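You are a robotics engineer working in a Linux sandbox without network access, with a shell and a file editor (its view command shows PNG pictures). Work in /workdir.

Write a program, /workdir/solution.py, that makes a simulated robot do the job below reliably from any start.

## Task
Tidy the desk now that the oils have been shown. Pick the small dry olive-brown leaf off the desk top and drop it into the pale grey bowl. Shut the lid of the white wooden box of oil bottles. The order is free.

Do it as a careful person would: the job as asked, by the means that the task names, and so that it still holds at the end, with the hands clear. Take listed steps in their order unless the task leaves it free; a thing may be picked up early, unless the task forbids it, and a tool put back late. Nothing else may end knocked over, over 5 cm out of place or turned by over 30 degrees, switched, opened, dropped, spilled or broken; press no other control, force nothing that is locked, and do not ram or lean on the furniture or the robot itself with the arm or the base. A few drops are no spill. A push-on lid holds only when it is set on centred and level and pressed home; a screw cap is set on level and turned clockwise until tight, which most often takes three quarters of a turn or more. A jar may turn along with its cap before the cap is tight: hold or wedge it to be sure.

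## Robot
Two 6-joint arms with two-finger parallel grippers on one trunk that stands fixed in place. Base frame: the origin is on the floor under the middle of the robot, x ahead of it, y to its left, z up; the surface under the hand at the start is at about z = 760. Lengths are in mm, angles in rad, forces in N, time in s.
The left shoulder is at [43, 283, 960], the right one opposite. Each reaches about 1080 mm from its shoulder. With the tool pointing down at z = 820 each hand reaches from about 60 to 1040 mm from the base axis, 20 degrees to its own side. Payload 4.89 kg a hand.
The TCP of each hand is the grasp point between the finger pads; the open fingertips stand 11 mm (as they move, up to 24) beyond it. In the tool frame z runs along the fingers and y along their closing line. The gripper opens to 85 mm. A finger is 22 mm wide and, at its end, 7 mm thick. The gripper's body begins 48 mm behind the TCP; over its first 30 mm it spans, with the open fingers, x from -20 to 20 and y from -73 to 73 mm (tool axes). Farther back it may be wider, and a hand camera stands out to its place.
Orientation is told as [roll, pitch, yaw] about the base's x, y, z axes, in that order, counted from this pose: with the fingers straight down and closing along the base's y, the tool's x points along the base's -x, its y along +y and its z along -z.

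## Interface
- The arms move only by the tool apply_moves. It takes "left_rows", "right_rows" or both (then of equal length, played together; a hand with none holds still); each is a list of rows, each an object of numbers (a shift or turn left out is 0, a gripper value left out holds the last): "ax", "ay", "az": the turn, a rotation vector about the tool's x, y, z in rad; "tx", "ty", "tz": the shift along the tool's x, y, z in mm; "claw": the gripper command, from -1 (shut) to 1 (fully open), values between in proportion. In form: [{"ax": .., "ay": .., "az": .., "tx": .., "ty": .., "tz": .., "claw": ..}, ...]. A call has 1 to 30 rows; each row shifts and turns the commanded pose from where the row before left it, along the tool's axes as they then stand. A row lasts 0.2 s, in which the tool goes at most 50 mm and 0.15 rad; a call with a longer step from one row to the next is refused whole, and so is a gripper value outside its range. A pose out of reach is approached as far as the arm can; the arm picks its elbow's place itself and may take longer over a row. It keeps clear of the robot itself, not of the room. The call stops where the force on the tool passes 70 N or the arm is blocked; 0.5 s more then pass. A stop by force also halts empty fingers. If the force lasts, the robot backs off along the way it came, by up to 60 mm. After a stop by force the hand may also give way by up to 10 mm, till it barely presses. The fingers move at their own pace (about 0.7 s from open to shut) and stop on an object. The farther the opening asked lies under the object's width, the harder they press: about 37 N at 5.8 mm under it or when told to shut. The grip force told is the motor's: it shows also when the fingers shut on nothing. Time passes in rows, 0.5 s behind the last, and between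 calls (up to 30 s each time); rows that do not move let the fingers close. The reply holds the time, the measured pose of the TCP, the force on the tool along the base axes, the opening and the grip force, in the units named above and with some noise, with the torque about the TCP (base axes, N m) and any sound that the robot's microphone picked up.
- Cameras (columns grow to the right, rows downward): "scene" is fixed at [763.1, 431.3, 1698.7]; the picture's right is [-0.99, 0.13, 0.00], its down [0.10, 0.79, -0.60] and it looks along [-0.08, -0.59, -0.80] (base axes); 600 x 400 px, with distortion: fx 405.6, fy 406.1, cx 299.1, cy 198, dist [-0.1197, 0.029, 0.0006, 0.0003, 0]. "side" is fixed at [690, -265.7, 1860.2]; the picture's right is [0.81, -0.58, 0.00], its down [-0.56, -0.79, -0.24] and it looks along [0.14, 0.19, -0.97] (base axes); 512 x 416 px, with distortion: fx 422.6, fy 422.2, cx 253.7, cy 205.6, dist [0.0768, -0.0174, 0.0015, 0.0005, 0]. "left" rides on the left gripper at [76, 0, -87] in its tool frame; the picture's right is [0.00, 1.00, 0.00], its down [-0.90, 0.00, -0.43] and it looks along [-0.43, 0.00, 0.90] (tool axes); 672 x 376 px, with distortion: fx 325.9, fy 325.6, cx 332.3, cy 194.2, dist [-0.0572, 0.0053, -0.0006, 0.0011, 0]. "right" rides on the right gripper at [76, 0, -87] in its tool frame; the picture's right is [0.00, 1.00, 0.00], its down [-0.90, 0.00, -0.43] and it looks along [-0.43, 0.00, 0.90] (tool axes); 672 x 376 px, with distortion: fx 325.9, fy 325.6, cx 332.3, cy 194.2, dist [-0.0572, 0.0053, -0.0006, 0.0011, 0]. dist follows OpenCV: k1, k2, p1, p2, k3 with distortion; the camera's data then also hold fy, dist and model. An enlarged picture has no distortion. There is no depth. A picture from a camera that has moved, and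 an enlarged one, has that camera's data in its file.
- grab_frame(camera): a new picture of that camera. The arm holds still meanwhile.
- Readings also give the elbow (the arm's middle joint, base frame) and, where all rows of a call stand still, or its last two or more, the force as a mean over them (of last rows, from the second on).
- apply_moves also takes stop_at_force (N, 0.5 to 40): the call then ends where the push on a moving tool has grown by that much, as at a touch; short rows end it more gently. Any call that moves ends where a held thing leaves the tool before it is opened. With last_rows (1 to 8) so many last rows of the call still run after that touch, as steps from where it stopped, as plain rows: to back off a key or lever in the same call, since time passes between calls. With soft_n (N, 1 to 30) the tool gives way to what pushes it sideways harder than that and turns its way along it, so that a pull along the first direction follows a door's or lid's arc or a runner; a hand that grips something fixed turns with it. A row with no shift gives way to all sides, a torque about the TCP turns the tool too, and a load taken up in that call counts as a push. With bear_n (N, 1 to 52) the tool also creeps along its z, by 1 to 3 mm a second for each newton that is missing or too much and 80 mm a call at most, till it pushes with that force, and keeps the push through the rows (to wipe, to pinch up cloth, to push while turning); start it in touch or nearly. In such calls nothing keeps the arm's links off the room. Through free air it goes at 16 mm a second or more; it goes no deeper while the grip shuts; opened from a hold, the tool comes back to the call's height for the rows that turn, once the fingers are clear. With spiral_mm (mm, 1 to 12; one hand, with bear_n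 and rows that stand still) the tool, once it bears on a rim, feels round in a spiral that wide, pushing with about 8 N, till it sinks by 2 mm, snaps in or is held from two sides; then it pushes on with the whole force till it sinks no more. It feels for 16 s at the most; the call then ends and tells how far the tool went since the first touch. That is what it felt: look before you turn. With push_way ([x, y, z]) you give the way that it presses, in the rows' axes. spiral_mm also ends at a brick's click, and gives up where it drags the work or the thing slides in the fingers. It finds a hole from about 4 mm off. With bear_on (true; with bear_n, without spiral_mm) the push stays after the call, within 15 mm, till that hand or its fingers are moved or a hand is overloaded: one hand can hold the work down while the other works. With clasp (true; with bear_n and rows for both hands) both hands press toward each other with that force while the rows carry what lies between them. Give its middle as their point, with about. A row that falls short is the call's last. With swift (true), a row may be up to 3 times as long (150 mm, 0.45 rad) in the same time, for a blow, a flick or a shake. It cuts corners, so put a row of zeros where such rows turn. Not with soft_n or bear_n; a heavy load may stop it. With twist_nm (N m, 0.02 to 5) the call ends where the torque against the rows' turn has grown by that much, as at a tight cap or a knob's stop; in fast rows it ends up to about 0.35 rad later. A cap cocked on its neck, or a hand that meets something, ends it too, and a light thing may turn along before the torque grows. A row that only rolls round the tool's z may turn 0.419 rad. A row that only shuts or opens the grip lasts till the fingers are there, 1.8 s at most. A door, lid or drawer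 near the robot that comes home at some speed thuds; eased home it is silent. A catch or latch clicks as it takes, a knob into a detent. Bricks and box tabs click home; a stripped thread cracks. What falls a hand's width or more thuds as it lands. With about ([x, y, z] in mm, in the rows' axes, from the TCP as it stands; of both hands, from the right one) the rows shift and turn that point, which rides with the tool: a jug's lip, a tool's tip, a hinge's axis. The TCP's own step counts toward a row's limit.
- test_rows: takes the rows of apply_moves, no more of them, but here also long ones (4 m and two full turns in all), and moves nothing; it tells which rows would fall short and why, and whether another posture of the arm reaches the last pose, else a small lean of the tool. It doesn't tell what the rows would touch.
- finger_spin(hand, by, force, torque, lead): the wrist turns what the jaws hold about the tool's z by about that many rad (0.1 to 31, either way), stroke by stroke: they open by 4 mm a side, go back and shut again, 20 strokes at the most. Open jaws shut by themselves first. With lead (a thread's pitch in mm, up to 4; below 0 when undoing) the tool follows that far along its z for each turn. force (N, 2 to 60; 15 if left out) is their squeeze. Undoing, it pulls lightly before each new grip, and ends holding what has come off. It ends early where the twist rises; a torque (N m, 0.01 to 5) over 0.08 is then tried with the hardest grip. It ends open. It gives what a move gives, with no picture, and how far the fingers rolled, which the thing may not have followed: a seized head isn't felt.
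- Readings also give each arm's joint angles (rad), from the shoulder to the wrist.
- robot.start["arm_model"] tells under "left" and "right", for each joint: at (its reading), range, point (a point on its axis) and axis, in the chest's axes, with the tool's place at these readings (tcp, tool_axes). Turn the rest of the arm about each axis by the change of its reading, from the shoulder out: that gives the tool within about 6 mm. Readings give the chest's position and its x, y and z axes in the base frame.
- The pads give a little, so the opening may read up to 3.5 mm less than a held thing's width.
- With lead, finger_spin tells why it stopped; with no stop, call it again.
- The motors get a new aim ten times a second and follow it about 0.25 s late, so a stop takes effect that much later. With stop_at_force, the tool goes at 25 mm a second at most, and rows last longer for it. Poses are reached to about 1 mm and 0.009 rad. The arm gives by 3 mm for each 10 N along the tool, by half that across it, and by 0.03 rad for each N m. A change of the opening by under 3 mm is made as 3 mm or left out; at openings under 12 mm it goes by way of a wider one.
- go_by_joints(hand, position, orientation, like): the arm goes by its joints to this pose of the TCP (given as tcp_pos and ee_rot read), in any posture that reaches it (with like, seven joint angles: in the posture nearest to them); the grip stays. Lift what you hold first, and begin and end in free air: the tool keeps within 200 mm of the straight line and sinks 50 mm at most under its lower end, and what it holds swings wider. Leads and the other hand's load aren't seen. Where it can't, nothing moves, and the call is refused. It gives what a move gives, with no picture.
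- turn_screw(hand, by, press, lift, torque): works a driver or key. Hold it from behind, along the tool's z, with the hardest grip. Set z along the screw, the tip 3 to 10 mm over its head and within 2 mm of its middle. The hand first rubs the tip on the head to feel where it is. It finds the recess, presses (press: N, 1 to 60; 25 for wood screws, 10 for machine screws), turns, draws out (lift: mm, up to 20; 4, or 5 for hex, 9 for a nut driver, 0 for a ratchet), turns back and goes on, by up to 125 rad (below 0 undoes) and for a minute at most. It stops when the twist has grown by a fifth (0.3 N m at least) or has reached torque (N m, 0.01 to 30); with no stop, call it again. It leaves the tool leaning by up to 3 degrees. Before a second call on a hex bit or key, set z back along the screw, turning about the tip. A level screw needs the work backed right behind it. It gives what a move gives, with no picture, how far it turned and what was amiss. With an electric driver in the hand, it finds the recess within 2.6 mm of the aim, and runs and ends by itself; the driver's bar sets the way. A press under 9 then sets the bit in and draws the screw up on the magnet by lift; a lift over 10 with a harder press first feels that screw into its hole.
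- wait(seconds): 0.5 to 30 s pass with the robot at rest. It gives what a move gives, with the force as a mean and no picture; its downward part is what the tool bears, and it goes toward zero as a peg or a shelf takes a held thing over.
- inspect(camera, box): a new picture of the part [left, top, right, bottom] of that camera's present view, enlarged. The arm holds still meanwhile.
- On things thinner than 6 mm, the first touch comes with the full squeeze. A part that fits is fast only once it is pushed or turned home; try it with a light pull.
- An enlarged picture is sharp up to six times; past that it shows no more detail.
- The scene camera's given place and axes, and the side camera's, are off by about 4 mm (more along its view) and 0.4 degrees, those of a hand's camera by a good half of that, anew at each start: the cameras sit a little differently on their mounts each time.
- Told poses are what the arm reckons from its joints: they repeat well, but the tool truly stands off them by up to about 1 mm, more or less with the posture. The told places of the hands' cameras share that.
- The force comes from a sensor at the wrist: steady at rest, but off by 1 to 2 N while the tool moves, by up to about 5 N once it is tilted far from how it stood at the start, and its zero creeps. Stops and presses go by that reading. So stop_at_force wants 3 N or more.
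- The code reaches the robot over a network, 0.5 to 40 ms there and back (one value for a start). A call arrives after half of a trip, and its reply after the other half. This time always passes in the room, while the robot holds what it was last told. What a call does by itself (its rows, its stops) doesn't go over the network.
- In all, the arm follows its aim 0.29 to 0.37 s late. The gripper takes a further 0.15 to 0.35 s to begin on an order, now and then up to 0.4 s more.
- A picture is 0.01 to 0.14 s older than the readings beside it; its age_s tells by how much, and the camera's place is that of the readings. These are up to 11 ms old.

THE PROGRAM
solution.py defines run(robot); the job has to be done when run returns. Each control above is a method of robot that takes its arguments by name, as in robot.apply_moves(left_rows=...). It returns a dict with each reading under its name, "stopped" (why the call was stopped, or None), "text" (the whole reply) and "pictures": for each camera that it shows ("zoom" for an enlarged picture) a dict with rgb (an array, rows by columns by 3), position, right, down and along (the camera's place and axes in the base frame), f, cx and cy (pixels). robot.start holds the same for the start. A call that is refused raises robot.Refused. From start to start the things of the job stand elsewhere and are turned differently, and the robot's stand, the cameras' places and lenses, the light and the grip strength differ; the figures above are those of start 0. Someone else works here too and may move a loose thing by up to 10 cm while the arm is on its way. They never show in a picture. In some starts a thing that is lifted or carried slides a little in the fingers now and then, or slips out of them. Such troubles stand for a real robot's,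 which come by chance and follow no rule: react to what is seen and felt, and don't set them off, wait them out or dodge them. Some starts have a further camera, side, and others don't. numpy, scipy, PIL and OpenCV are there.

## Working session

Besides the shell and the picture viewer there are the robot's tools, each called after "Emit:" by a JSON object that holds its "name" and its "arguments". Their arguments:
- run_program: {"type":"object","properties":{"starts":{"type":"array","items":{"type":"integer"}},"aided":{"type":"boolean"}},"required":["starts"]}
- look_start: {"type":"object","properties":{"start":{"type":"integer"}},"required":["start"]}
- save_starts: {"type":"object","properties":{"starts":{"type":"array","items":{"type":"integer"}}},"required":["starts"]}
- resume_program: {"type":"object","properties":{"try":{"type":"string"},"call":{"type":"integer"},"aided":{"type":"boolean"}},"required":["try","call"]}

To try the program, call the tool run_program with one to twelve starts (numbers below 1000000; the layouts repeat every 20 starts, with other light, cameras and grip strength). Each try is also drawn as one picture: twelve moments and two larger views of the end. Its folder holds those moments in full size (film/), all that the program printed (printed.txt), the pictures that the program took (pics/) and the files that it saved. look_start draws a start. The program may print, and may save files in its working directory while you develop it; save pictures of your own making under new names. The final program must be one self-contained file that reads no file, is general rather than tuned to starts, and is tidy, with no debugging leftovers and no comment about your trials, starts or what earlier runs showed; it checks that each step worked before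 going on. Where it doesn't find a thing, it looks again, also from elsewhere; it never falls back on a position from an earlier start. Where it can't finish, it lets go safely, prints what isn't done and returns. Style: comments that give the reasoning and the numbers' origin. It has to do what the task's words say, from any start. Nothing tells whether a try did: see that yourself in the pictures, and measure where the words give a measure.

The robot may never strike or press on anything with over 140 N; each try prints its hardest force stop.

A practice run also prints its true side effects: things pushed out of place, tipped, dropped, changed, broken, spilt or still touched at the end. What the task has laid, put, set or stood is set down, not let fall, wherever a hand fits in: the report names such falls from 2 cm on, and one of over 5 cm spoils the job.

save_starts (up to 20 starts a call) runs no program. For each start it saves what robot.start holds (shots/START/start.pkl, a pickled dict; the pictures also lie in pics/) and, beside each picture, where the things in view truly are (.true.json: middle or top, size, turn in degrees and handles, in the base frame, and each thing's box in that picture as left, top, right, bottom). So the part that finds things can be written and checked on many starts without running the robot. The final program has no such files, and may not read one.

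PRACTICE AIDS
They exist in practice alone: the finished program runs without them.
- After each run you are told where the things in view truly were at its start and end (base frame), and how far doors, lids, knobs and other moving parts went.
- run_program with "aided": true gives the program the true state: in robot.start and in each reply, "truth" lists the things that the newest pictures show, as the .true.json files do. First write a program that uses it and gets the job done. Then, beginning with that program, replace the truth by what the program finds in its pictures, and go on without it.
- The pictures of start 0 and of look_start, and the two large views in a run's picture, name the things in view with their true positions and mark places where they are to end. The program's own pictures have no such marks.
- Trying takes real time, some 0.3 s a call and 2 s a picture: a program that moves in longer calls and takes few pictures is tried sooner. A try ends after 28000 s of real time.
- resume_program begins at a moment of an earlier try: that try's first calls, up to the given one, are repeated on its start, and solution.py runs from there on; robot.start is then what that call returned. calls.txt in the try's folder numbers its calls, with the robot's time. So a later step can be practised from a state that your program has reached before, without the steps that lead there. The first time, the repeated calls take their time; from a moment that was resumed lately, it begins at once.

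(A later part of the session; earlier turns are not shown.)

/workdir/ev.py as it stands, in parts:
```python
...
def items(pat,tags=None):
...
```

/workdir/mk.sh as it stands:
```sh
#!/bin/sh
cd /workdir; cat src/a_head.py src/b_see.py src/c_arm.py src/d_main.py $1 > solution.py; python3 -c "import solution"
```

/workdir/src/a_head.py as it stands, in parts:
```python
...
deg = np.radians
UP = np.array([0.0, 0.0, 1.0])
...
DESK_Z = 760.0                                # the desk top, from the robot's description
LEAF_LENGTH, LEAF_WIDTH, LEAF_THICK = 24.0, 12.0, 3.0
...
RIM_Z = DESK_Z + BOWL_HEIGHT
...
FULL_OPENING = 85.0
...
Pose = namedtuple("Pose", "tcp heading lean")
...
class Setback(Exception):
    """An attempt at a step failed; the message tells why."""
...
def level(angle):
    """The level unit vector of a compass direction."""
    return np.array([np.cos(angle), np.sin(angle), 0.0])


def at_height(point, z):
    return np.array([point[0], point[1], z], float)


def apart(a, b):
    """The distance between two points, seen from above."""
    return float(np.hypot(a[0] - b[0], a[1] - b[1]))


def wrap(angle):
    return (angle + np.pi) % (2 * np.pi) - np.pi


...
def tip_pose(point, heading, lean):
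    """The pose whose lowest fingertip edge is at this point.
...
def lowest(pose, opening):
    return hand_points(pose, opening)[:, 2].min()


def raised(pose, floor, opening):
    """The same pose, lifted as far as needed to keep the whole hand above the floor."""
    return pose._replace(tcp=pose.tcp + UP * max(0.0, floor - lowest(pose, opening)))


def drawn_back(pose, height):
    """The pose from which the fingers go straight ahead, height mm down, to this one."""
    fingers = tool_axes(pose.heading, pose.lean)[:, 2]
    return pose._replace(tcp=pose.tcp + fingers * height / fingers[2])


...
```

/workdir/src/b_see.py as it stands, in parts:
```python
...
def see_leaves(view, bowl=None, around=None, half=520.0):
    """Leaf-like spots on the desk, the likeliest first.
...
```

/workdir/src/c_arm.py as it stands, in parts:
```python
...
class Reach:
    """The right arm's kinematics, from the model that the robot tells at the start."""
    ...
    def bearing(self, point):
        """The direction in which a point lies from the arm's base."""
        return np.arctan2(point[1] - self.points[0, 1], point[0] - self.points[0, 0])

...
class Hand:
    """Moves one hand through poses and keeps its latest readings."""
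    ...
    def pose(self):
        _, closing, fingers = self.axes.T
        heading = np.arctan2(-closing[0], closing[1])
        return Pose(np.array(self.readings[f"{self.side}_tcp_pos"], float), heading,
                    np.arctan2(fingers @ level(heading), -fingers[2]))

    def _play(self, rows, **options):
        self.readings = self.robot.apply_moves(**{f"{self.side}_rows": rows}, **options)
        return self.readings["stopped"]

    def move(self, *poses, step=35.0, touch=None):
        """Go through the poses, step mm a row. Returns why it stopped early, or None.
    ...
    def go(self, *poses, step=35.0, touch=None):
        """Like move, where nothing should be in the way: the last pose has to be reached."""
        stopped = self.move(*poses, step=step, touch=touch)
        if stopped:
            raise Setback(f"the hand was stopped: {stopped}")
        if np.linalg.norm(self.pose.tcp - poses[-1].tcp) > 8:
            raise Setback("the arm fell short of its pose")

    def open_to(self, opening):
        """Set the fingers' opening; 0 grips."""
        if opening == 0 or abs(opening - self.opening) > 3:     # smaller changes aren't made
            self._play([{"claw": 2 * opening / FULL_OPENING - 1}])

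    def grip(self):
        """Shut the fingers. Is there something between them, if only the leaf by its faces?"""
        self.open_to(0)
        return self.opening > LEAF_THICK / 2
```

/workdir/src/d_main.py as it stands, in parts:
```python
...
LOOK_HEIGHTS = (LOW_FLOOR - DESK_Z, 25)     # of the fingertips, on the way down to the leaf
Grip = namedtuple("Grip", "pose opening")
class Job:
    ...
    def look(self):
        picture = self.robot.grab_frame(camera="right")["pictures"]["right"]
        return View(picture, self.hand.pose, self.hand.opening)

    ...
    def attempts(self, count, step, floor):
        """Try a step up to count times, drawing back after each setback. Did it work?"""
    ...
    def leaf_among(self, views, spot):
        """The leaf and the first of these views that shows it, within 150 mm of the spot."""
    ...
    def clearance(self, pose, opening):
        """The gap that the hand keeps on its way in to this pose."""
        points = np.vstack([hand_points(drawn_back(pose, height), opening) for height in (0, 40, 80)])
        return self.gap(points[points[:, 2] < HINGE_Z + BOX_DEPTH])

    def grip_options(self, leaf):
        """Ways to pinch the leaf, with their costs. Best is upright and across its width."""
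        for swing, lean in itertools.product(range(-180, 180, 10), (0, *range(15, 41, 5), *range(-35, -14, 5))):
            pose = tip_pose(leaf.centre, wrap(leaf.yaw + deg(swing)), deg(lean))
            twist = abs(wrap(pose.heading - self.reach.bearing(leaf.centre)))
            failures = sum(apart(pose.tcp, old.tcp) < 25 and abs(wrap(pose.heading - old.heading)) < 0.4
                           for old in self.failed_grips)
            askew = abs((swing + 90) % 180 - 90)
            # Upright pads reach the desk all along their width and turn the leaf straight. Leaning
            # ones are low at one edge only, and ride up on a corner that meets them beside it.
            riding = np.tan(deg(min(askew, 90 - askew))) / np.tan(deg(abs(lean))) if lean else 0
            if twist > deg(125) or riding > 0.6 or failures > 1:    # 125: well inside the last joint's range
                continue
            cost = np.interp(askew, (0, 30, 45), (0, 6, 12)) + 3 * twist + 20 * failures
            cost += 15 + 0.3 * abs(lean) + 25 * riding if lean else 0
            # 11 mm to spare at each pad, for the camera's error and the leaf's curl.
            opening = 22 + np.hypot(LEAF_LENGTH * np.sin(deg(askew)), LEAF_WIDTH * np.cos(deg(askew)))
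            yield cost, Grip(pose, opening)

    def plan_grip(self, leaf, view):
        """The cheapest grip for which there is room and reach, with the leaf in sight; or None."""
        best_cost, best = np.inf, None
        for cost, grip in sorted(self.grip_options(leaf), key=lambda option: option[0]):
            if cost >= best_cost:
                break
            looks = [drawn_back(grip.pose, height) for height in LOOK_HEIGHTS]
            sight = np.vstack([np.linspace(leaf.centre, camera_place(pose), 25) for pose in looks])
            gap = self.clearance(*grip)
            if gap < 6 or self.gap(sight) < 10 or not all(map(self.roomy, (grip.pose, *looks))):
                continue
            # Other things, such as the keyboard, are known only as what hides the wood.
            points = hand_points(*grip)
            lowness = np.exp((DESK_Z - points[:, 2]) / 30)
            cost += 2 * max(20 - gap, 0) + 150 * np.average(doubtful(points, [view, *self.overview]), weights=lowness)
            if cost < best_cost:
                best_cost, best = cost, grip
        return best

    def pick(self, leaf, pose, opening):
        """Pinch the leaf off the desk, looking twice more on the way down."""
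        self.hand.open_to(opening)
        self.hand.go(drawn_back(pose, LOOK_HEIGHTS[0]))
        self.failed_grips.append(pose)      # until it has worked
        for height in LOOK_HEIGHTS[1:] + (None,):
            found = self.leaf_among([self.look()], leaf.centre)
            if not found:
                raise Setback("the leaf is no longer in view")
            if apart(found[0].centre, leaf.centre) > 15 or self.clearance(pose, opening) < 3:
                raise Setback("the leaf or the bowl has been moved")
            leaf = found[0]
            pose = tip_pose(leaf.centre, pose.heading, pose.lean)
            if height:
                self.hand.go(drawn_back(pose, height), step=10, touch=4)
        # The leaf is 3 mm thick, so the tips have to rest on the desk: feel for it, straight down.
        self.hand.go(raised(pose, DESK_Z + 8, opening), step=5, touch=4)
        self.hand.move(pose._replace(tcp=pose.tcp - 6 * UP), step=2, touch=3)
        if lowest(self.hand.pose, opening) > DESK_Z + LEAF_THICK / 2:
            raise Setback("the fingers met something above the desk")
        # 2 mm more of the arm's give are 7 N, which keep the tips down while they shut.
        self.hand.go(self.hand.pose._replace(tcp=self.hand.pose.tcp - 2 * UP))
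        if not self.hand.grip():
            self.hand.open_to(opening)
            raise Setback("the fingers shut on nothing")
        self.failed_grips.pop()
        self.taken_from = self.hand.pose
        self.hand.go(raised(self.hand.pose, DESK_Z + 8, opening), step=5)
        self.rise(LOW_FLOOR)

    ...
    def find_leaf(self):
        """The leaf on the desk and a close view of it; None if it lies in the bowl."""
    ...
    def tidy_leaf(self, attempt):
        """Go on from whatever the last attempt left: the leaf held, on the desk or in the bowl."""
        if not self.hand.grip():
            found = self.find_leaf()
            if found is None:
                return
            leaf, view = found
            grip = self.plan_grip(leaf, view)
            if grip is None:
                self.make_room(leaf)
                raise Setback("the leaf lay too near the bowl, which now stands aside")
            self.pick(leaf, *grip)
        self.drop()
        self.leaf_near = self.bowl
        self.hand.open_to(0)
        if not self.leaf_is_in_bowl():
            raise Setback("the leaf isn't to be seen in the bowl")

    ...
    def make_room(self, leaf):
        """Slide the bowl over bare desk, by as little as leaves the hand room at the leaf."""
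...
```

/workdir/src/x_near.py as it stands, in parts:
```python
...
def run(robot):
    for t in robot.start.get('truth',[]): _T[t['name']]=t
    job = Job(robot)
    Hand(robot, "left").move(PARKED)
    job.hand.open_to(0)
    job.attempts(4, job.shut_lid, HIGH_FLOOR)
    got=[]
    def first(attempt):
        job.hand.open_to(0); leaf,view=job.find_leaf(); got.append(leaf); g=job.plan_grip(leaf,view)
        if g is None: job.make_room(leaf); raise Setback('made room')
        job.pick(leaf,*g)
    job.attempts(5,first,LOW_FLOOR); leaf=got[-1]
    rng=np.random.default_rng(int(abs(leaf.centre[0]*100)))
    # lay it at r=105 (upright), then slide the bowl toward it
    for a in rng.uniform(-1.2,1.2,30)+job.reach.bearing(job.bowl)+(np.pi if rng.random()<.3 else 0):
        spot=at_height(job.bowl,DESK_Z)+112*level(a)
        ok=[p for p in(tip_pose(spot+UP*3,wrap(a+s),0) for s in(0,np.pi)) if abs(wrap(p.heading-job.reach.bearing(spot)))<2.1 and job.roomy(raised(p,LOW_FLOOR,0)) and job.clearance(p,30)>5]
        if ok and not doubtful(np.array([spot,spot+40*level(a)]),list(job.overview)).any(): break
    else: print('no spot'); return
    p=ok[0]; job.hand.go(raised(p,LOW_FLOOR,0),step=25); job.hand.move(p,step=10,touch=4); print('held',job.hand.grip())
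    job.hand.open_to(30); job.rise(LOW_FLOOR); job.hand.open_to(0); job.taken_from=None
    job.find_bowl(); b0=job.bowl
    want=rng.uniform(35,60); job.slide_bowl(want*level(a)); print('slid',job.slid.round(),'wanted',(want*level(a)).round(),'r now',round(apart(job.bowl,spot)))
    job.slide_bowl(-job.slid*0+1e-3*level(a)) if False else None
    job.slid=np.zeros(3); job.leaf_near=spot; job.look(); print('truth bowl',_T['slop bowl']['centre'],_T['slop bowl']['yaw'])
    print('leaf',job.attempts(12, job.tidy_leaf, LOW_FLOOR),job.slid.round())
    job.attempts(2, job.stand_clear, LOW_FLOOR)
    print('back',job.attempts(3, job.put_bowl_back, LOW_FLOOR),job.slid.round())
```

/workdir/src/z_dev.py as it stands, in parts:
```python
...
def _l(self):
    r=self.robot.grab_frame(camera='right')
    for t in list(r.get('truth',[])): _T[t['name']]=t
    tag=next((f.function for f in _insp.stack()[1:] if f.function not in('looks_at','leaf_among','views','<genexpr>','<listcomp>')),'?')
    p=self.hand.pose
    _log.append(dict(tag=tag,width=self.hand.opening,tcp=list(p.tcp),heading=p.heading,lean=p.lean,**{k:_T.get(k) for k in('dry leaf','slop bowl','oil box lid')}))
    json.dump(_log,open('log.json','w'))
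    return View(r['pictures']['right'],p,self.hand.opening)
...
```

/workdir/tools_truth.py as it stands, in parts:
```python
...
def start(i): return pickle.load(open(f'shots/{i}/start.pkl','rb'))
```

```bash
cd /workdir && cat > src/x_grip2.py <<'E'

from collections import Counter
def run(robot):
    R=Reach(robot.start); H=Hand(robot,'right'); rng=np.random.default_rng(int(robot.start['right_tcp_pos'][0]*10)+SEED)
    last={}; bowl=[t for t in robot.start['truth'] if t['name']=='slop bowl'][0]['centre']
    def leaf():
        for t in H.readings['truth']:
            if t['name']=='dry leaf': last.update(t)
        return last
    home=at_height(leaf()['centre'],760); H.open_to(34); H.move(Pose(at_height(home,950.),0,0)); robot.grab_frame(camera='right')
    out=open('grips.txt','w'); bad=0
    for k in range(N):
        kind,lean,askew,press,mode=CONF(k,rng)
        for _ in range(3):
            lf=dict(leaf()); c=np.array(lf['centre']); hd=deg((lf['yaw']+askew+90)%180-90)
            if c[2]<750 or c[2]>770: print('lost at',k); return
            ext=24*abs(np.sin(deg(askew)))+12*abs(np.cos(deg(askew)))
            op=22+np.hypot(24*np.sin(deg(askew)),12*np.cos(deg(askew)))
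            g=tip_pose(at_height(c,DESK_Z)+np.r_[rng.normal(0,1.3,2),0],hd,deg(lean))
            z=790 if apart(H.pose.tcp,c)<50 else 870
            H.open_to(op); H.move(raised(H.pose,z,op),raised(g,z,op),raised(g,780,op),raised(g,764,op))
            if apart(leaf()['centre'],c)<3: break
        s=H.move(g._replace(tcp=g.tcp-6*UP),touch=3,step=2)
        h0=lowest(H.pose,op)-760
        if press: H.move(H.pose._replace(tcp=H.pose.tcp-press*UP))
        f1=H.readings['right_contact_force'][2]
        claw=lambda o:{'claw':2*float(o)/85-1}
        fin=12 if abs(askew)<38 else 24; st=None
        if mode=='two': st=H._play([claw(fin-1.5)])
        if mode=='ramp': st=H._play([claw(o) for o in np.arange(ext+3,fin-5,-3.1)])
        w0=H.opening
        st=H._play([{'claw':-1}]) or st; w=H.opening; f2=H.readings['right_contact_force'][2]; h2=lowest(H.pose,op)-760
        H.move(raised(H.pose,768,12),raised(H.pose,790,12),step=6); w2=H.opening; l2=dict(leaf())
        ok=l2['centre'][2]>780
        print(json.dumps(dict(kind=kind,lean=lean,askew=round(askew),press=press,mode=mode,tilt=lf['tilt'],h0=round(h0,1),f1=f1,h2=round(h2,1),f2=f2,w0=w0,w=w,w2=w2,ok=bool(ok),moved=round(apart(l2['centre'],c)),tilt2=l2['tilt'],stop=bool(st))),file=out,flush=True)
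        bad=0 if ok else bad+1
        if bad>4: print('stuck at',k); return
        if w2>1:
            d=tip_pose(home,deg(rng.uniform(-40,40)),deg(lean) if lf['tilt']%180<45 or lf['tilt']%180>135 else deg(40))
            z=790 if apart(H.pose.tcp,home)<50 else 870
            H.move(raised(H.pose,z,12),raised(d,z,12),raised(d,762.5,12),step=20)
        H.open_to(max(w2,12)+16)
    H.move(raised(H.pose,850,12))
import json
N=144; SEED=0
def CONF(k,rng):
    kind=('small','mid','long','mid')[k%4]; sg=rng.choice([-1,1])
    a={'small':rng.normal(0,3.5),'mid':sg*rng.uniform(8,32),'long':90+rng.normal(0,3.5)}[kind]
    return kind,0,float(a),2,('direct','two','ramp')[k%3]
E
./mk.sh src/x_grip2.py; cat > t14.py <<'E'
import sys,glob,json
from collections import defaultdict
R=[json.loads(l) for p in sys.argv[1:] for f in glob.glob(f'/workdir/runs/{p}_*/grips.txt') for l in open(f)]
G=defaultdict(list)
for r in R:
    if r['h0']>0.5: continue
    G[r['kind'] if not 45<r['tilt']<135 else 'EDGE-'+r['kind'],r['lean'],r['press'],r['mode']].append(r)
for k in sorted(G):
    g=G[k]; print(k,len(g),'fail',sum(not r['ok'] for r in g),'stop',sum(r['stop'] for r in g),'flip',sum(r['ok'] and 45<r['tilt2']<135 for r in g),[(r['askew'],r['w0'],r['w'],r['moved']) for r in g if not r['ok']])
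E
```

```text
(no output)
```

Emit:
{"name": "run_program", "arguments": {"starts": [45,52,58,59], "aided": true}}

```text
start 45: the program ran to its end; ended at 662 s after 379 calls; force stops 0; side effects: none; picture: runs/019_start45/film.png
truly, at the start (base frame, mm): dry leaf middle [835.0, -176.0, 762.0], turned 55.0 degrees; slop bowl middle [875.0, -387.0, 794.0], turned -71.0 degrees; oil box lid middle [921.0, 140.0, 883.0], turned to 86.1 degrees (shut 0.0, open 108.0); taro plant middle [786.0, 272.0, 957.0], turned -45.0 degrees; shaker lid middle [680.0, 187.0, 830.0], turned -35.0 degrees; fish food shaker middle [680.0, 187.0, 797.0], turned -35.0 degrees; fish bowl middle [806.0, 267.0, 839.0], turned -45.0 degrees
truly, at the end (base frame, mm): 
truly, parts that move: oil box lid turns from 0 (shut) to 108 (open) degrees: 86.1 at the start, 86.1 to 86.1 on the way, 86.1 at the end; ctrl key slides from 0 (shut) to 2 (open) mm: -0 at the start, -0 to -0 on the way, -0 at the end; fn key slides from 0 (shut) to 2 (open) mm: -0 at the start, -0 to -0 on the way, -0 at the end; shift key slides from 0 (shut) to 2 (open) mm: -0 at the start, -0 to -0 on the way, -0 at the end; alt key slides from 0 (shut) to 2 (open) mm: -0 at the start, -0 to -0 on the way, -0 at the end; letter z key slides from 0 (shut) to 2 (open) mm: -0 at the start, -0 to -0 on the way, -0 at the end; caps key slides from 0 (shut) to 2 (open) mm: -0 at the start, -0 to -0 on the way, -0 at the end; letter x key slides from 0 (shut) to 2 (open) mm: -0 at the start, -0 to -0 on the way, -0 at the end
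lost at 44

start 52: the program ran to its end; ended at 2176 s after 1238 calls; force stops 0; side effects: none; picture: runs/019_start52/film.png
truly, at the start (base frame, mm): dry leaf middle [666.0, -28.0, 762.0], turned -130.0 degrees; slop bowl middle [782.0, -222.0, 794.0], turned 8.0 degrees; oil box lid middle [886.0, 175.0, 883.0], turned to 86.1 degrees (shut 0.0, open 108.0); taro plant middle [751.0, 307.0, 957.0], turned -45.0 degrees; shaker lid middle [645.0, 223.0, 830.0], turned -35.0 degrees; fish food shaker middle [645.0, 223.0, 797.0], turned -35.0 degrees; fish bowl middle [771.0, 303.0, 839.0], turned -45.0 degrees; framed flower print middle [576.0, 712.0, 1097.0], turned -67.0 degrees
truly, at the end (base frame, mm): dry leaf middle [663.0, -27.0, 762.0], turned 163.0 degrees; slop bowl middle [782.0, -222.0, 794.0], turned 8.0 degrees; oil box lid middle [886.0, 175.0, 883.0], turned to 86.1 degrees (shut 0.0, open 108.0); bottle cap middle [824.0, 84.0, 816.0], turned 15.0 degrees; left desk drawer middle [687.0, -32.0, 666.0], slid to 0.0 (shut 0.0, open 330.0); bottle cap middle [855.0, 70.0, 816.0], turned 10.0 degrees; bottle cap middle [834.0, 115.0, 816.0], turned 3.0 degrees; oil bottle middle [855.0, 70.0, 793.0], turned 10.0 degrees; oil bottle middle [834.0, 115.0, 793.0], turned 3.0 degrees; bottle cap middle [887.0, 59.0, 816.0], turned -17.0 degrees; bottle cap middle [863.0, 106.0, 816.0], turned -39.0 degrees; oil bottle middle [863.0, 106.0, 793.0], turned -39.0 degrees; shaker lid middle [645.0, 223.0, 830.0], turned -35.0 degrees; oil box middle [865.0, 106.0, 791.0], turned -17.0 degrees; bottle cap middle [845.0, 146.0, 816.0], turned 0.0 degrees; fish food shaker middle [645.0, 223.0, 797.0], turned -35.0 degrees
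truly, parts that move: oil box lid turns from 0 (shut) to 108 (open) degrees: 86.1 at the start, 86.1 to 86.1 on the way, 86.1 at the end; left desk drawer slides from 0 (shut) to 330 (open) mm: 0 at the start, 0 to 0 on the way, 0 at the end

start 58: the program ran to its end; ended at 707 s after 411 calls; force stops 2, the hardest at 71 N; side effects: none; picture: runs/019_start58/film.png
truly, at the start (base frame, mm): dry leaf middle [648.0, -105.0, 762.0], turned -40.0 degrees; slop bowl middle [822.0, -151.0, 794.0], turned -161.0 degrees; oil box lid middle [886.0, 175.0, 883.0], turned to 86.1 degrees (shut 0.0, open 108.0); taro plant middle [751.0, 307.0, 957.0], turned -45.0 degrees; shaker lid middle [645.0, 223.0, 830.0], turned -35.0 degrees; fish bowl middle [771.0, 303.0, 839.0], turned -45.0 degrees; fish food shaker middle [645.0, 223.0, 797.0], turned -35.0 degrees; framed flower print middle [576.0, 712.0, 1097.0], turned -67.0 degrees; table lamp middle [958.0, 383.0, 1065.0], turned -45.0 degrees; table easel middle [598.0, 721.0, 1065.0], turned -67.0 degrees; bottle cap middle [845.0, 146.0, 816.0], turned 0.0 degrees; bottle cap middle [834.0, 115.0, 816.0], turned 3.0 degrees; bottle cap middle [824.0, 84.0, 816.0], turned 15.0 degrees; bottle cap middle [877.0, 141.0, 816.0], turned 19.0 degrees
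truly, at the end (base frame, mm): dry leaf middle [689.0, 251.0, 762.0], turned -38.0 degrees; slop bowl middle [822.0, -151.0, 794.0], turned -161.0 degrees; oil box lid middle [886.0, 175.0, 883.0], turned to 86.1 degrees (shut 0.0, open 108.0); shaker lid middle [631.0, 218.0, 830.0], turned -42.0 degrees; fish food shaker middle [631.0, 218.0, 797.0], turned -42.0 degrees; fish bowl middle [808.0, 320.0, 839.0], turned -45.0 degrees; bottle cap middle [845.0, 146.0, 816.0], turned 0.0 degrees; bottle cap middle [834.0, 115.0, 816.0], turned 3.0 degrees; oil bottle middle [834.0, 115.0, 793.0], turned 3.0 degrees; bottle cap middle [824.0, 84.0, 816.0], turned 15.0 degrees; taro plant middle [787.0, 326.0, 958.0], turned -48.0 degrees; bottle cap middle [877.0, 141.0, 816.0], turned 19.0 degrees; oil bottle middle [877.0, 141.0, 793.0], turned 19.0 degrees; bottle cap middle [863.0, 106.0, 816.0], turned -39.0 degrees; oil bottle middle [863.0, 106.0, 793.0], turned -39.0 degrees; oil box middle [865.0, 106.0, 791.0], turned -17.0 degrees
truly, parts that move: oil box lid turns from 0 (shut) to 108 (open) degrees: 86.1 at the start, 86.1 to 86.1 on the way, 86.1 at the end; left desk drawer slides from 0 (shut) to 330 (open) mm: 0 at the start, 0 to 0 on the way, 0 at the end
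stuck at 47

start 59: the program ran to its end; ended at 2129 s after 1245 calls; force stops 0; side effects: none; picture: runs/019_start59/film.png
truly, at the start (base frame, mm): dry leaf middle [670.0, -242.0, 762.0], turned 29.0 degrees; slop bowl middle [762.0, -70.0, 794.0], turned 96.0 degrees; oil box lid middle [886.0, 175.0, 883.0], turned to 86.1 degrees (shut 0.0, open 108.0); taro plant middle [751.0, 307.0, 957.0], turned -45.0 degrees; shaker lid middle [645.0, 223.0, 830.0], turned -35.0 degrees; fish bowl middle [771.0, 303.0, 839.0], turned -45.0 degrees; fish food shaker middle [645.0, 223.0, 797.0], turned -35.0 degrees; table lamp middle [958.0, 383.0, 1065.0], turned -45.0 degrees; bottle cap middle [845.0, 146.0, 816.0], turned 0.0 degrees; bottle cap middle [834.0, 115.0, 816.0], turned 3.0 degrees; bottle cap middle [877.0, 141.0, 816.0], turned 19.0 degrees; bottle cap middle [824.0, 84.0, 816.0], turned 15.0 degrees; oil bottle middle [845.0, 146.0, 793.0], turned 0.0 degrees; bottle cap middle [863.0, 106.0, 816.0], turned -39.0 degrees; oil bottle middle [834.0, 115.0, 793.0], turned 3.0 degrees; oil bottle middle [877.0, 141.0, 793.0], turned 19.0 degrees
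truly, at the end (base frame, mm): dry leaf middle [671.0, -241.0, 762.0], turned -165.0 degrees; slop bowl middle [762.0, -70.0, 794.0], turned 96.0 degrees; oil box lid middle [886.0, 175.0, 883.0], turned to 86.1 degrees (shut 0.0, open 108.0); taro plant middle [751.0, 307.0, 957.0], turned -45.0 degrees; shaker lid middle [645.0, 223.0, 830.0], turned -35.0 degrees; fish bowl middle [771.0, 303.0, 839.0], turned -45.0 degrees; left desk drawer middle [687.0, -32.0, 666.0], slid to 0.0 (shut 0.0, open 330.0); fish food shaker middle [645.0, 223.0, 797.0], turned -35.0 degrees; table lamp middle [958.0, 383.0, 1065.0], turned -45.0 degrees; bottle cap middle [824.0, 84.0, 816.0], turned 15.0 degrees; bottle cap middle [845.0, 146.0, 816.0], turned 0.0 degrees; bottle cap middle [855.0, 70.0, 816.0], turned 10.0 degrees; oil bottle middle [824.0, 84.0, 793.0], turned 15.0 degrees; oil bottle middle [855.0, 70.0, 793.0], turned 10.0 degrees; bottle cap middle [887.0, 59.0, 816.0], turned -17.0 degrees; bottle cap middle [834.0, 115.0, 816.0], turned 3.0 degrees
truly, parts that move: oil box lid turns from 0 (shut) to 108 (open) degrees: 86.1 at the start, 86.1 to 86.1 on the way, 86.1 at the end; left desk drawer slides from 0 (shut) to 330 (open) mm: 0 at the start, 0 to 0 on the way, 0 at the end; middle desk drawer slides from 0 (shut) to 330 (open) mm: 0 at the start, 0 to 0 on the way, 0 at the end; ctrl key slides from 0 (shut) to 2 (open) mm: -0 at the start, -0 to -0 on the way, -0 at the end
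```

```bash
cd /workdir; python3 t14.py 019
```

```text
('long', 0, 2, 'direct') 32 fail 0 stop 0 flip 0 []
('long', 0, 2, 'ramp') 32 fail 0 stop 0 flip 0 []
('long', 0, 2, 'two') 30 fail 0 stop 0 flip 0 []
('mid', 0, 2, 'direct') 62 fail 5 stop 0 flip 0 [(-18, 36.0, 0.0, 4), (-18, 35.5, 0.0, 19), (-11, 34.9, 0.0, 1), (-13, 34.9, 0.0, 4), (24, 36.8, 0.0, 85)]
('mid', 0, 2, 'ramp') 62 fail 0 stop 0 flip 0 []
('mid', 0, 2, 'two') 64 fail 4 stop 0 flip 0 [(26, 9.9, 0.0, 358), (-27, 10.0, 0.0, 60), (30, 10.8, 0.0, 146), (-16, 8.3, 8.3, 3)]
('small', 0, 2, 'direct') 32 fail 0 stop 0 flip 0 []
('small', 0, 2, 'ramp') 30 fail 0 stop 0 flip 0 []
('small', 0, 2, 'two') 32 fail 0 stop 0 flip 0 []
```

```bash
cd /workdir && python3 - <<'E'
s=open('src/x_grip2.py').read()
s=s[:s.index('N=144')]+'''N=120; SEED=1
def CONF(k,rng):
    kind=('small','long','mid','small','long')[k%5]; sg=rng.choice([-1,1]); lean=(15,25,38,-25)[k%4]
    most=np.degrees(np.arctan(0.6*np.tan(deg(abs(lean)))))
    a={'small':rng.normal(0,3.5),'mid':sg*rng.uniform(0.6,1)*most+rng.choice([0,90]),'long':90+rng.normal(0,3.5)}[kind]
    return kind,lean,float(a),2,'ramp'
'''
s=s.replace("if c[2]<750 or c[2]>770:","if c[2]<750 or c[2]>770 or apart(c,home)>170:").replace("np.arange(ext+3,fin-5,-3.1)","np.arange(op-3.1,7,-3.1)").replace("deg(lean) if lf['tilt']%180<45 or lf['tilt']%180>135 else deg(40))","deg(lean))")
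open('src/x_grip2.py','w').write(s)
E
./mk.sh src/x_grip2.py
```

```text
(no output)
```

Emit:
{"name": "run_program", "arguments": {"starts": [52,40], "aided": true}}

```text
start 52: the program ran to its end; ended at 2498 s after 1063 calls; force stops 0; side effects: none; picture: runs/020_start52/film.png
truly, at the start (base frame, mm): dry leaf middle [666.0, -28.0, 762.0], turned -130.0 degrees; slop bowl middle [782.0, -222.0, 794.0], turned 8.0 degrees; oil box lid middle [886.0, 175.0, 883.0], turned to 86.1 degrees (shut 0.0, open 108.0); taro plant middle [751.0, 307.0, 957.0], turned -45.0 degrees; shaker lid middle [645.0, 223.0, 830.0], turned -35.0 degrees; fish food shaker middle [645.0, 223.0, 797.0], turned -35.0 degrees; fish bowl middle [771.0, 303.0, 839.0], turned -45.0 degrees; framed flower print middle [576.0, 712.0, 1097.0], turned -67.0 degrees
truly, at the end (base frame, mm): 
truly, parts that move: oil box lid turns from 0 (shut) to 108 (open) degrees: 86.1 at the start, 86.1 to 86.1 on the way, 86.1 at the end; left desk drawer slides from 0 (shut) to 330 (open) mm: 0 at the start, 0 to 0 on the way, 0 at the end
lost at 118

start 40: the program ran to its end; ended at 2775 s after 1080 calls; force stops 0; side effects: none; picture: runs/020_start40/film.png
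truly, at the start (base frame, mm): dry leaf middle [655.0, -12.0, 762.0], turned -26.0 degrees; slop bowl middle [978.0, -418.0, 794.0], turned 45.0 degrees; oil box lid middle [850.0, 140.0, 883.0], turned to 86.1 degrees (shut 0.0, open 108.0); taro plant middle [715.0, 272.0, 957.0], turned -45.0 degrees; shaker lid middle [610.0, 187.0, 830.0], turned -35.0 degrees; fish bowl middle [735.0, 267.0, 839.0], turned -45.0 degrees; fish food shaker middle [610.0, 187.0, 797.0], turned -35.0 degrees; table lamp middle [923.0, 348.0, 1065.0], turned -45.0 degrees; framed flower print middle [541.0, 677.0, 1097.0], turned -67.0 degrees; table easel middle [562.0, 686.0, 1065.0], turned -67.0 degrees; bottle cap middle [809.0, 111.0, 816.0], turned 0.0 degrees; bottle cap middle [799.0, 79.0, 816.0], turned 3.0 degrees; bottle cap middle [841.0, 106.0, 816.0], turned 19.0 degrees; bottle cap middle [788.0, 49.0, 816.0], turned 15.0 degrees; oil bottle middle [799.0, 79.0, 793.0], turned 3.0 degrees; bottle cap middle [828.0, 71.0, 816.0], turned -39.0 degrees
truly, at the end (base frame, mm): dry leaf middle [655.0, -12.0, 762.0], turned 70.0 degrees; slop bowl middle [978.0, -418.0, 794.0], turned 45.0 degrees; oil box lid middle [850.0, 140.0, 883.0], turned to 86.1 degrees (shut 0.0, open 108.0); bottle cap middle [788.0, 49.0, 816.0], turned 15.0 degrees; oil bottle middle [788.0, 49.0, 793.0], turned 15.0 degrees; taro plant middle [715.0, 272.0, 957.0], turned -45.0 degrees; bottle cap middle [799.0, 79.0, 816.0], turned 3.0 degrees; bottle cap middle [820.0, 35.0, 816.0], turned 10.0 degrees; oil bottle middle [820.0, 35.0, 793.0], turned 10.0 degrees; bottle cap middle [828.0, 71.0, 816.0], turned -39.0 degrees; bottle cap middle [809.0, 111.0, 816.0], turned 0.0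 degrees; bottle cap middle [851.0, 24.0, 816.0], turned -17.0 degrees; shaker lid middle [610.0, 187.0, 830.0], turned -35.0 degrees; oil box middle [829.0, 71.0, 791.0], turned -17.0 degrees; oil bottle middle [851.0, 24.0, 793.0], turned -17.0 degrees; fish food shaker middle [610.0, 187.0, 797.0], turned -35.0 degrees
truly, parts that move: oil box lid turns from 0 (shut) to 108 (open) degrees: 86.1 at the start, 86.1 to 86.1 on the way, 86.1 at the end
```

```bash
cd /workdir; python3 t14.py 020
```

```text
('EDGE-long', -25, 2, 'ramp') 7 fail 0 stop 0 flip 7 []
('EDGE-long', 15, 2, 'ramp') 8 fail 0 stop 0 flip 8 []
('EDGE-long', 25, 2, 'ramp') 7 fail 0 stop 0 flip 7 []
('EDGE-long', 38, 2, 'ramp') 8 fail 0 stop 0 flip 8 []
('EDGE-mid', -25, 2, 'ramp') 4 fail 0 stop 0 flip 4 []
('EDGE-mid', 15, 2, 'ramp') 4 fail 0 stop 0 flip 4 []
('EDGE-mid', 25, 2, 'ramp') 3 fail 0 stop 0 flip 3 []
('EDGE-mid', 38, 2, 'ramp') 3 fail 0 stop 0 flip 3 []
('EDGE-small', -25, 2, 'ramp') 7 fail 0 stop 0 flip 7 []
('EDGE-small', 15, 2, 'ramp') 7 fail 0 stop 0 flip 7 []
('EDGE-small', 25, 2, 'ramp') 8 fail 0 stop 0 flip 8 []
('EDGE-small', 38, 2, 'ramp') 7 fail 0 stop 0 flip 7 []
('long', -25, 2, 'ramp') 16 fail 0 stop 4 flip 0 []
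('long', 15, 2, 'ramp') 16 fail 0 stop 2 flip 0 []
('long', 25, 2, 'ramp') 17 fail 0 stop 1 flip 0 []
('long', 38, 2, 'ramp') 16 fail 0 stop 1 flip 0 []
('mid', -25, 2, 'ramp') 8 fail 1 stop 2 flip 0 [(105, 20.7, 0.0, 106)]
('mid', 15, 2, 'ramp') 8 fail 0 stop 1 flip 0 []
('mid', 25, 2, 'ramp') 9 fail 1 stop 0 flip 0 [(76, 7.6, 0.0, 18)]
('mid', 38, 2, 'ramp') 9 fail 3 stop 0 flip 0 [(115, 6.8, 0.0, 16), (111, 26.4, 26.4, 113), (70, 7.2, 0.0, 20)]
('small', -25, 2, 'ramp') 17 fail 1 stop 1 flip 0 [(7, 10.4, 0.0, 3)]
('small', 15, 2, 'ramp') 17 fail 0 stop 0 flip 0 []
('small', 25, 2, 'ramp') 16 fail 0 stop 0 flip 0 []
('small', 38, 2, 'ramp') 16 fail 0 stop 0 flip 0 []
```

```bash
cd /workdir && cat > t15.py <<'E'
from ev import *
from collections import defaultdict
E=defaultdict(list)
for p in sys.argv[1:]:
  for run in sorted(glob.glob('runs/'+p)):
    for k,(name,v,T) in enumerate(items(run[5:],('leaf_close_up','pick','leaf','hover','low'))):
        if k>14 or not T['dry leaf']: continue
        d=T['dry leaf']; c=np.array(d['centre']); Ls=see_leaves(v,at_height(T['slop bowl']['centre'],RIM_Z),c,100)
        if not Ls or apart(Ls[0].centre,c)>20: continue
        tag=name.split()[-1]; tag={'leaf':'leaf_close_up'}.get(tag,tag)
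        if tag=='pick': tag='hover' if T['tcp'][2]>850 else 'low'
        E[tag+('E' if 45<d['tilt']<135 else '')].append((np.degrees(wrap(2*(Ls[0].yaw-deg(d['yaw']))))/2,apart(Ls[0].centre,c)))
for k in E:
    a=np.array(E[k]); print(k,len(a),'yaw',np.sort(a[:,0]).round().astype(int).tolist(),'pos',np.percentile(a[:,1],[50,90,100]).round(1))
E
python3 t15.py '008*' '01[0145]*'
```

```text
leaf_close_up 39 yaw [-5, -5, -5, -4, -4, -4, -4, -4, -3, -3, -3, -3, -3, -3, -3, -3, -3, -2, -2, -2, -2, -2, -2, -2, -2, -2, -2, -2, -2, -1, -1, -1, -1, -1, -1, -1, 0, 12, 58] pos [1.9 4.2 7.4]
hover 36 yaw [-5, -5, -5, -5, -5, -4, -4, -4, -4, -4, -4, -4, -4, -4, -3, -3, -3, -3, -3, -3, -3, -3, -2, -2, -2, -2, -2, -2, -2, -1, -1, -1, -1, 0, 0, 1] pos [1.9 3.9 8.2]
low 35 yaw [-11, -6, -5, -5, -5, -4, -4, -4, -3, -3, -3, -3, -3, -3, -3, -3, -3, -3, -2, -2, -2, -1, -1, -1, -1, -1, -1, -1, 0, 2, 2, 2, 8, 9, 16] pos [ 2.6  4.8 11. ]
leaf_close_upE 21 yaw [-4, -4, -4, -2, 0, 0, 0, 0, 0, 0, 0, 1, 1, 1, 2, 2, 2, 2, 24, 26, 27] pos [1.6 3.6 4.2]
```

```bash
cd /workdir && python3 - <<'E'
def sub(f,a,b):
    s=open(f).read(); assert s.count(a)==1,(f,a,s.count(a)); open(f,'w').write(s.replace(a,b))
def between(f,a,b,new):
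    s=open(f).read(); i=s.index(a); j=s.index(b,i); open(f,'w').write(s[:i]+new+s[j:])
A,B,C,D='src/a_head.py','src/b_see.py','src/c_arm.py','src/d_main.py'
between(C,'    def open_to','    def grip(self)','''    def _set_fingers(self, openings):
        self._play([{"claw": 2 * float(opening) / FULL_OPENING - 1} for opening in openings])

    def open_to(self, opening):
        """Set the fingers' opening; 0 grips."""
        if opening == 0 or abs(opening - self.opening) > 3:     # smaller changes aren't made
            self._set_fingers([opening])

    def close_in(self):
        """Narrow the fingers by the least steps there are: a leaf hit at full speed may shoot away."""
        self._set_fingers(np.arange(self.opening - 3.1, 7, -3.1))

''')
between(D,'    def grip_options','    def plan_grip','''    def grip_options(self, leaf):
        """Ways to pinch the leaf, with their costs. Best is upright, with the pads square to it."""
        for swing, lean in itertools.product(range(-180, 180, 10), (0, *range(15, 41, 5), *range(-35, -14, 5))):
            pose = tip_pose(leaf.centre, wrap(leaf.yaw + deg(swing)), deg(lean))
            twist = abs(wrap(pose.heading - self.reach.bearing(leaf.centre)))
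            failures = sum(apart(pose.tcp, old.tcp) < 25 and abs(wrap(pose.heading - old.heading)) < 0.4
                           for old in self.failed_grips)
            askew = abs((swing + 90) % 180 - 90)    # 0: across its width; 90: by its tips
            # Upright pads reach the desk all along their width and turn the leaf straight. Leaning
            # ones are low at one edge only, and ride up on a corner that meets them beside it.
            if lean and 10 < askew < 90 or failures > 1 or twist > deg(125):    # inside the last joint's range
                continue
            cost = {0: 0, 90: 4}.get(askew, 25) + (8 + 0.3 * abs(lean) if lean else 0) + 3 * twist + 20 * failures
            # 11 mm to spare at each pad, for the camera's error and the leaf's curl.
            opening = 22 + np.hypot(LEAF_LENGTH * np.sin(deg(askew)), LEAF_WIDTH * np.cos(deg(askew)))
            yield cost, Grip(pose, opening)

''')
between(D,'    def pick(self','        # The leaf is 3 mm thick','''    def leaf_again(self, leaf):
        found = self.leaf_among([self.look()], leaf.centre)
        if not found:
            raise Setback("the leaf is no longer in view")
        return found

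    def hover(self, leaf, view):
        """Go over the leaf, and plan anew while it looks different from there. Returns leaf and grip."""
        for _ in range(4):
            grip = self.plan_grip(leaf, view)
            if grip is None:
                self.make_room(leaf)
                raise Setback("the leaf lay too near the bowl, which now stands aside")
            self.hand.open_to(grip.opening)
            self.hand.go(drawn_back(grip.pose, LOOK_HEIGHTS[0]))
            self.failed_grips.append(grip.pose)     # until it has worked
            planned, (leaf, view) = leaf, self.leaf_again(leaf)
            if (apart(leaf.centre, planned.centre) < 8 and abs(np.sin(leaf.yaw - planned.yaw)) < np.sin(deg(7))
                    and self.clearance(*grip) > 3):
                return leaf, Grip(tip_pose(leaf.centre, grip.pose.heading, grip.pose.lean), grip.opening)
        raise Setback("the leaf doesn't look the same twice")

    def pick(self, leaf, view):
        """Pinch the leaf off the desk, with a last look just before."""
        leaf, (pose, opening) = self.hover(leaf, view)
        self.hand.go(drawn_back(pose, LOOK_HEIGHTS[1]), step=10, touch=4)
        if apart(self.leaf_again(leaf)[0].centre, leaf.centre) > 10:
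            raise Setback("the leaf has been moved")
''')
sub(D,'''        if not self.hand.grip():
            self.hand.open_to(opening)
            raise Setback("the fingers shut on nothing")
        self.failed_grips.pop()
''','''        self.hand.close_in()
        if not self.hand.grip():
            self.hand.open_to(opening)
            raise Setback("the fingers shut on nothing")
        self.failed_grips.clear()
''')
sub(D,'''            leaf, view = found
            grip = self.plan_grip(leaf, view)
            if grip is None:
                self.make_room(leaf)
                raise Setback("the leaf lay too near the bowl, which now stands aside")
            self.pick(leaf, *grip)
''','''            self.pick(*found)
''')
X='src/x_near.py'
between(X,'        job.hand.open_to(0); leaf,view=job.find_leaf()','    job.attempts(5','''        job.hand.open_to(0); leaf,view=job.find_leaf(); got.append(leaf); job.pick(leaf,view)
''')
sub('src/z_dev.py',"not in('looks_at',","not in('looks_at','leaf_again',")
E
python3 t4.py | cut -d'(' -f1,3- | sed 's/\[.*\] (/(/' ; cat > src/x_slide.py <<'E'

def run(robot):
    H=Hand(robot,'right'); last={}
    def bowl():
        for t in H.readings['truth']:
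            if t['name']=='slop bowl': last.update(t)
        return last
    H.open_to(0); home=np.array(bowl()['centre']); H.move(Pose(at_height(home,950),0,0)); robot.grab_frame(camera='right')
    for h,ang in((25,0),(25,180),(25,90),(25,270),(14,0),(14,180),(14,90),(14,270),(40,0),(40,180)):
        b=dict(bowl()); c=at_height(b['centre'],760+h); w=level(deg(ang))
        H.move(raised(H.pose,865,0),raised(tip_pose(c,0,0),865,0),tip_pose(c,0,0),step=15)
        out=[]
        for d in(40,50,60,70,80,90,100,110):
            H.move(tip_pose(c+w*d,0,0),step=5); q=bowl(); out.append('%d:%d/%d'%(d,(np.array(q['centre'])-c)@w,q['tilt']))
        f=H.readings['right_contact_force']
        H.move(tip_pose(c+w*70,0,0),step=5); q=bowl()
        print(h,ang,*out,'F',f,'end %d side %d turn %d'%((np.array(q['centre'])-c)@w,(np.array(q['centre'])-c)@level(deg(ang+90)),q['yaw']-b['yaw']))
    H.move(raised(H.pose,865,0))
E
./mk.sh src/x_slide.py
```

```text
0 ('grip', 63, 0, 'askew', -90, 62, '0.1s') ('drop', 10, 15)
1 ('grip', 9, 15, 'askew', 0, 10, '0.6s') ('drop', 0, 15)
2 ('grip', -14, 0, 'askew', -90, 48, '0.1s') ('drop', 0, 15)
3 ('grip', 29, 0, 'askew', -90, 36, '0.1s') ('drop', 0, 15)
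4 ('grip', 42, 0, 'askew', 0, 48, '0.1s') ('drop', 0, 15)
5 ('grip', 54, 0, 'askew', 0, 80, '0.1s') ('drop', 0, 15)
6 ('grip', 0, 0, 'askew', 0, 11, '0.2s') ('drop', 0, 15)
7 ('grip', 47, 0, 'askew', 0, 11, '0.1s') ('drop', 0, 15)
8 ('grip', 90, 0, 'askew', 0, 35, '0.1s') ('drop', 0, 15)
9 ('grip', 6, 0, 'askew', 0, 45, '0.1s') ('drop', 0, 15)
10 ('grip', 106, 0, 'askew', -90, 36, '0.1s') ('drop', 0, 15)
11 ('grip', 29, 0, 'askew', 0, 40, '0.1s') ('drop', 0, 15)
12 ('grip', 49, 0, 'askew', 0, 82, '0.1s') ('drop', 0, 15)
13 ('grip', 6, 0, 'askew', -90, 26, '0.1s') ('drop', 0, 15)
14 ('grip', 81, 15, 'askew', -90, 36, '0.1s') ('drop', 0, 15)
15 ('grip', 55, 35, 'askew', 90, 37, '0.3s') ('drop', 0, 15)
16 ('grip', 20, 0, 'askew', 0, 34, '0.1s') ('drop', 0, 15)
17 ('grip', 11, 15, 'askew', 0, 65, '0.1s') ('drop', 10, 15)
18 ('grip', -40, 0, 'askew', 0, 62, '0.1s') ('drop', 0, 15)
19 ('grip', 29, 0, 'askew', 0, 74, '0.1s') ('drop', 0, 15)
```

Emit:
{"name": "run_program", "arguments": {"starts": [52], "aided": true}}

```text
start 52: the program ran to its end; ended at 168 s after 104 calls; force stops 0; side effects: none; picture: runs/021_start52/film.png
truly, at the start (base frame, mm): dry leaf middle [666.0, -28.0, 762.0], turned -130.0 degrees; slop bowl middle [782.0, -222.0, 794.0], turned 8.0 degrees; oil box lid middle [886.0, 175.0, 883.0], turned to 86.1 degrees (shut 0.0, open 108.0); taro plant middle [751.0, 307.0, 957.0], turned -45.0 degrees; shaker lid middle [645.0, 223.0, 830.0], turned -35.0 degrees; fish food shaker middle [645.0, 223.0, 797.0], turned -35.0 degrees; fish bowl middle [771.0, 303.0, 839.0], turned -45.0 degrees; framed flower print middle [576.0, 712.0, 1097.0], turned -67.0 degrees
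truly, at the end (base frame, mm): dry leaf middle [666.0, -28.0, 762.0], turned -130.0 degrees; slop bowl middle [785.0, -222.0, 794.0], turned 6.0 degrees; oil box lid middle [886.0, 175.0, 883.0], turned to 86.1 degrees (shut 0.0, open 108.0); left desk drawer middle [687.0, -32.0, 666.0], slid to 0.0 (shut 0.0, open 330.0); taro plant middle [751.0, 307.0, 957.0], turned -45.0 degrees; bottle cap middle [855.0, 70.0, 816.0], turned 10.0 degrees; bottle cap middle [824.0, 84.0, 816.0], turned 15.0 degrees; bottle cap middle [887.0, 59.0, 816.0], turned -17.0 degrees; oil bottle middle [855.0, 70.0, 793.0], turned 10.0 degrees; bottle cap middle [834.0, 115.0, 816.0], turned 3.0 degrees; bottle cap middle [863.0, 106.0, 816.0], turned -39.0 degrees; shaker lid middle [645.0, 223.0, 830.0], turned -35.0 degrees; bottle cap middle [897.0, 96.0, 816.0], turned -4.0 degrees; ctrl key middle [1052.0, -86.0, 771.0], slid to -0.0 (shut 0.0, open 2.0); oil bottle middle [834.0, 115.0, 793.0], turned 3.0 degrees; oil bottle middle [863.0, 106.0, 793.0], turned -39.0 degrees
truly, parts that move: oil box lid turns from 0 (shut) to 108 (open) degrees: 86.1 at the start, 86.1 to 86.1 on the way, 86.1 at the end; ctrl key slides from 0 (shut) to 2 (open) mm: -0 at the start, -0 to -0 on the way, -0 at the end; left desk drawer slides from 0 (shut) to 330 (open) mm: 0 at the start, 0 to 0 on the way, 0 at the end; fn key slides from 0 (shut) to 2 (open) mm: -0 at the start, -0 to -0 on the way, -0 at the end; alt key slides from 0 (shut) to 2 (open) mm: -0 at the start, -0 to -0 on the way, -0 at the end; shift key slides from 0 (shut) to 2 (open) mm: -0 at the start, -0 to -0 on the way, -0 at the end; letter z key slides from 0 (shut) to 2 (open) mm: -0 at the start, -0 to -0 on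 the way, -0 at the end; letter x key slides from 0 (shut) to 2 (open) mm: -0 at the start, -0 to -0 on the way, -0 at the end
25 0 40:0/0 50:8/5 60:17/13 70:25/19 80:32/23 90:40/29 100:46/36 110:50/41 F [0.4, -0.1, 1.0] end 26 side 0 turn 2
25 180 40:2/0 50:8/3 60:18/12 70:26/16 80:34/23 90:41/27 100:47/34 110:52/40 F [1.3, 0.4, 0.9] end 26 side 0 turn 0
25 90 40:0/0 50:3/1 60:13/8 70:22/15 80:31/16 90:38/21 100:47/27 110:53/33 F [0.8, -0.9, 0.5] end 29 side 0 turn -1
25 270 40:0/0 50:4/0 60:13/7 70:22/13 80:30/18 90:38/22 100:48/26 110:54/31 F [1.0, 1.2, 0.4] end 32 side 0 turn 1
14 0 40:9/1 50:29/26 60:30/28 70:35/33 80:39/39 90:44/45 100:47/48 110:51/48 F [-5.1, 0.9, 7.2] end 40 side 0 turn 2
14 180 40:16/0 50:19/0 60:35/16 70:47/29 80:47/29 90:53/36 100:57/41 110:62/46 F [0.4, 0.1, 0.6] end 41 side 0 turn -2
14 90 40:6/0 50:18/14 60:33/28 70:35/30 80:40/35 90:44/41 100:48/46 110:50/48 F [0.8, -2.0, 2.1] end 35 side -4 turn -8
14 270 40:13/0 50:15/0 60:25/9 70:45/31 80:44/30 90:50/37 100:54/42 110:58/47 F [0.6, 1.1, 0.3] end 34 side 0 turn -4
40 0 40:0/0 50:0/0 60:7/5 70:16/12 80:25/15 90:32/19 100:38/25 110:42/31 F [0.7, 0.7, 1.0] end 20 side 1 turn 5
40 180 40:0/0 50:0/0 60:7/4 70:16/11 80:24/15 90:32/20 100:38/26 110:41/30 F [1.4, 0.8, 0.4] end 20 side -1 turn 3
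```

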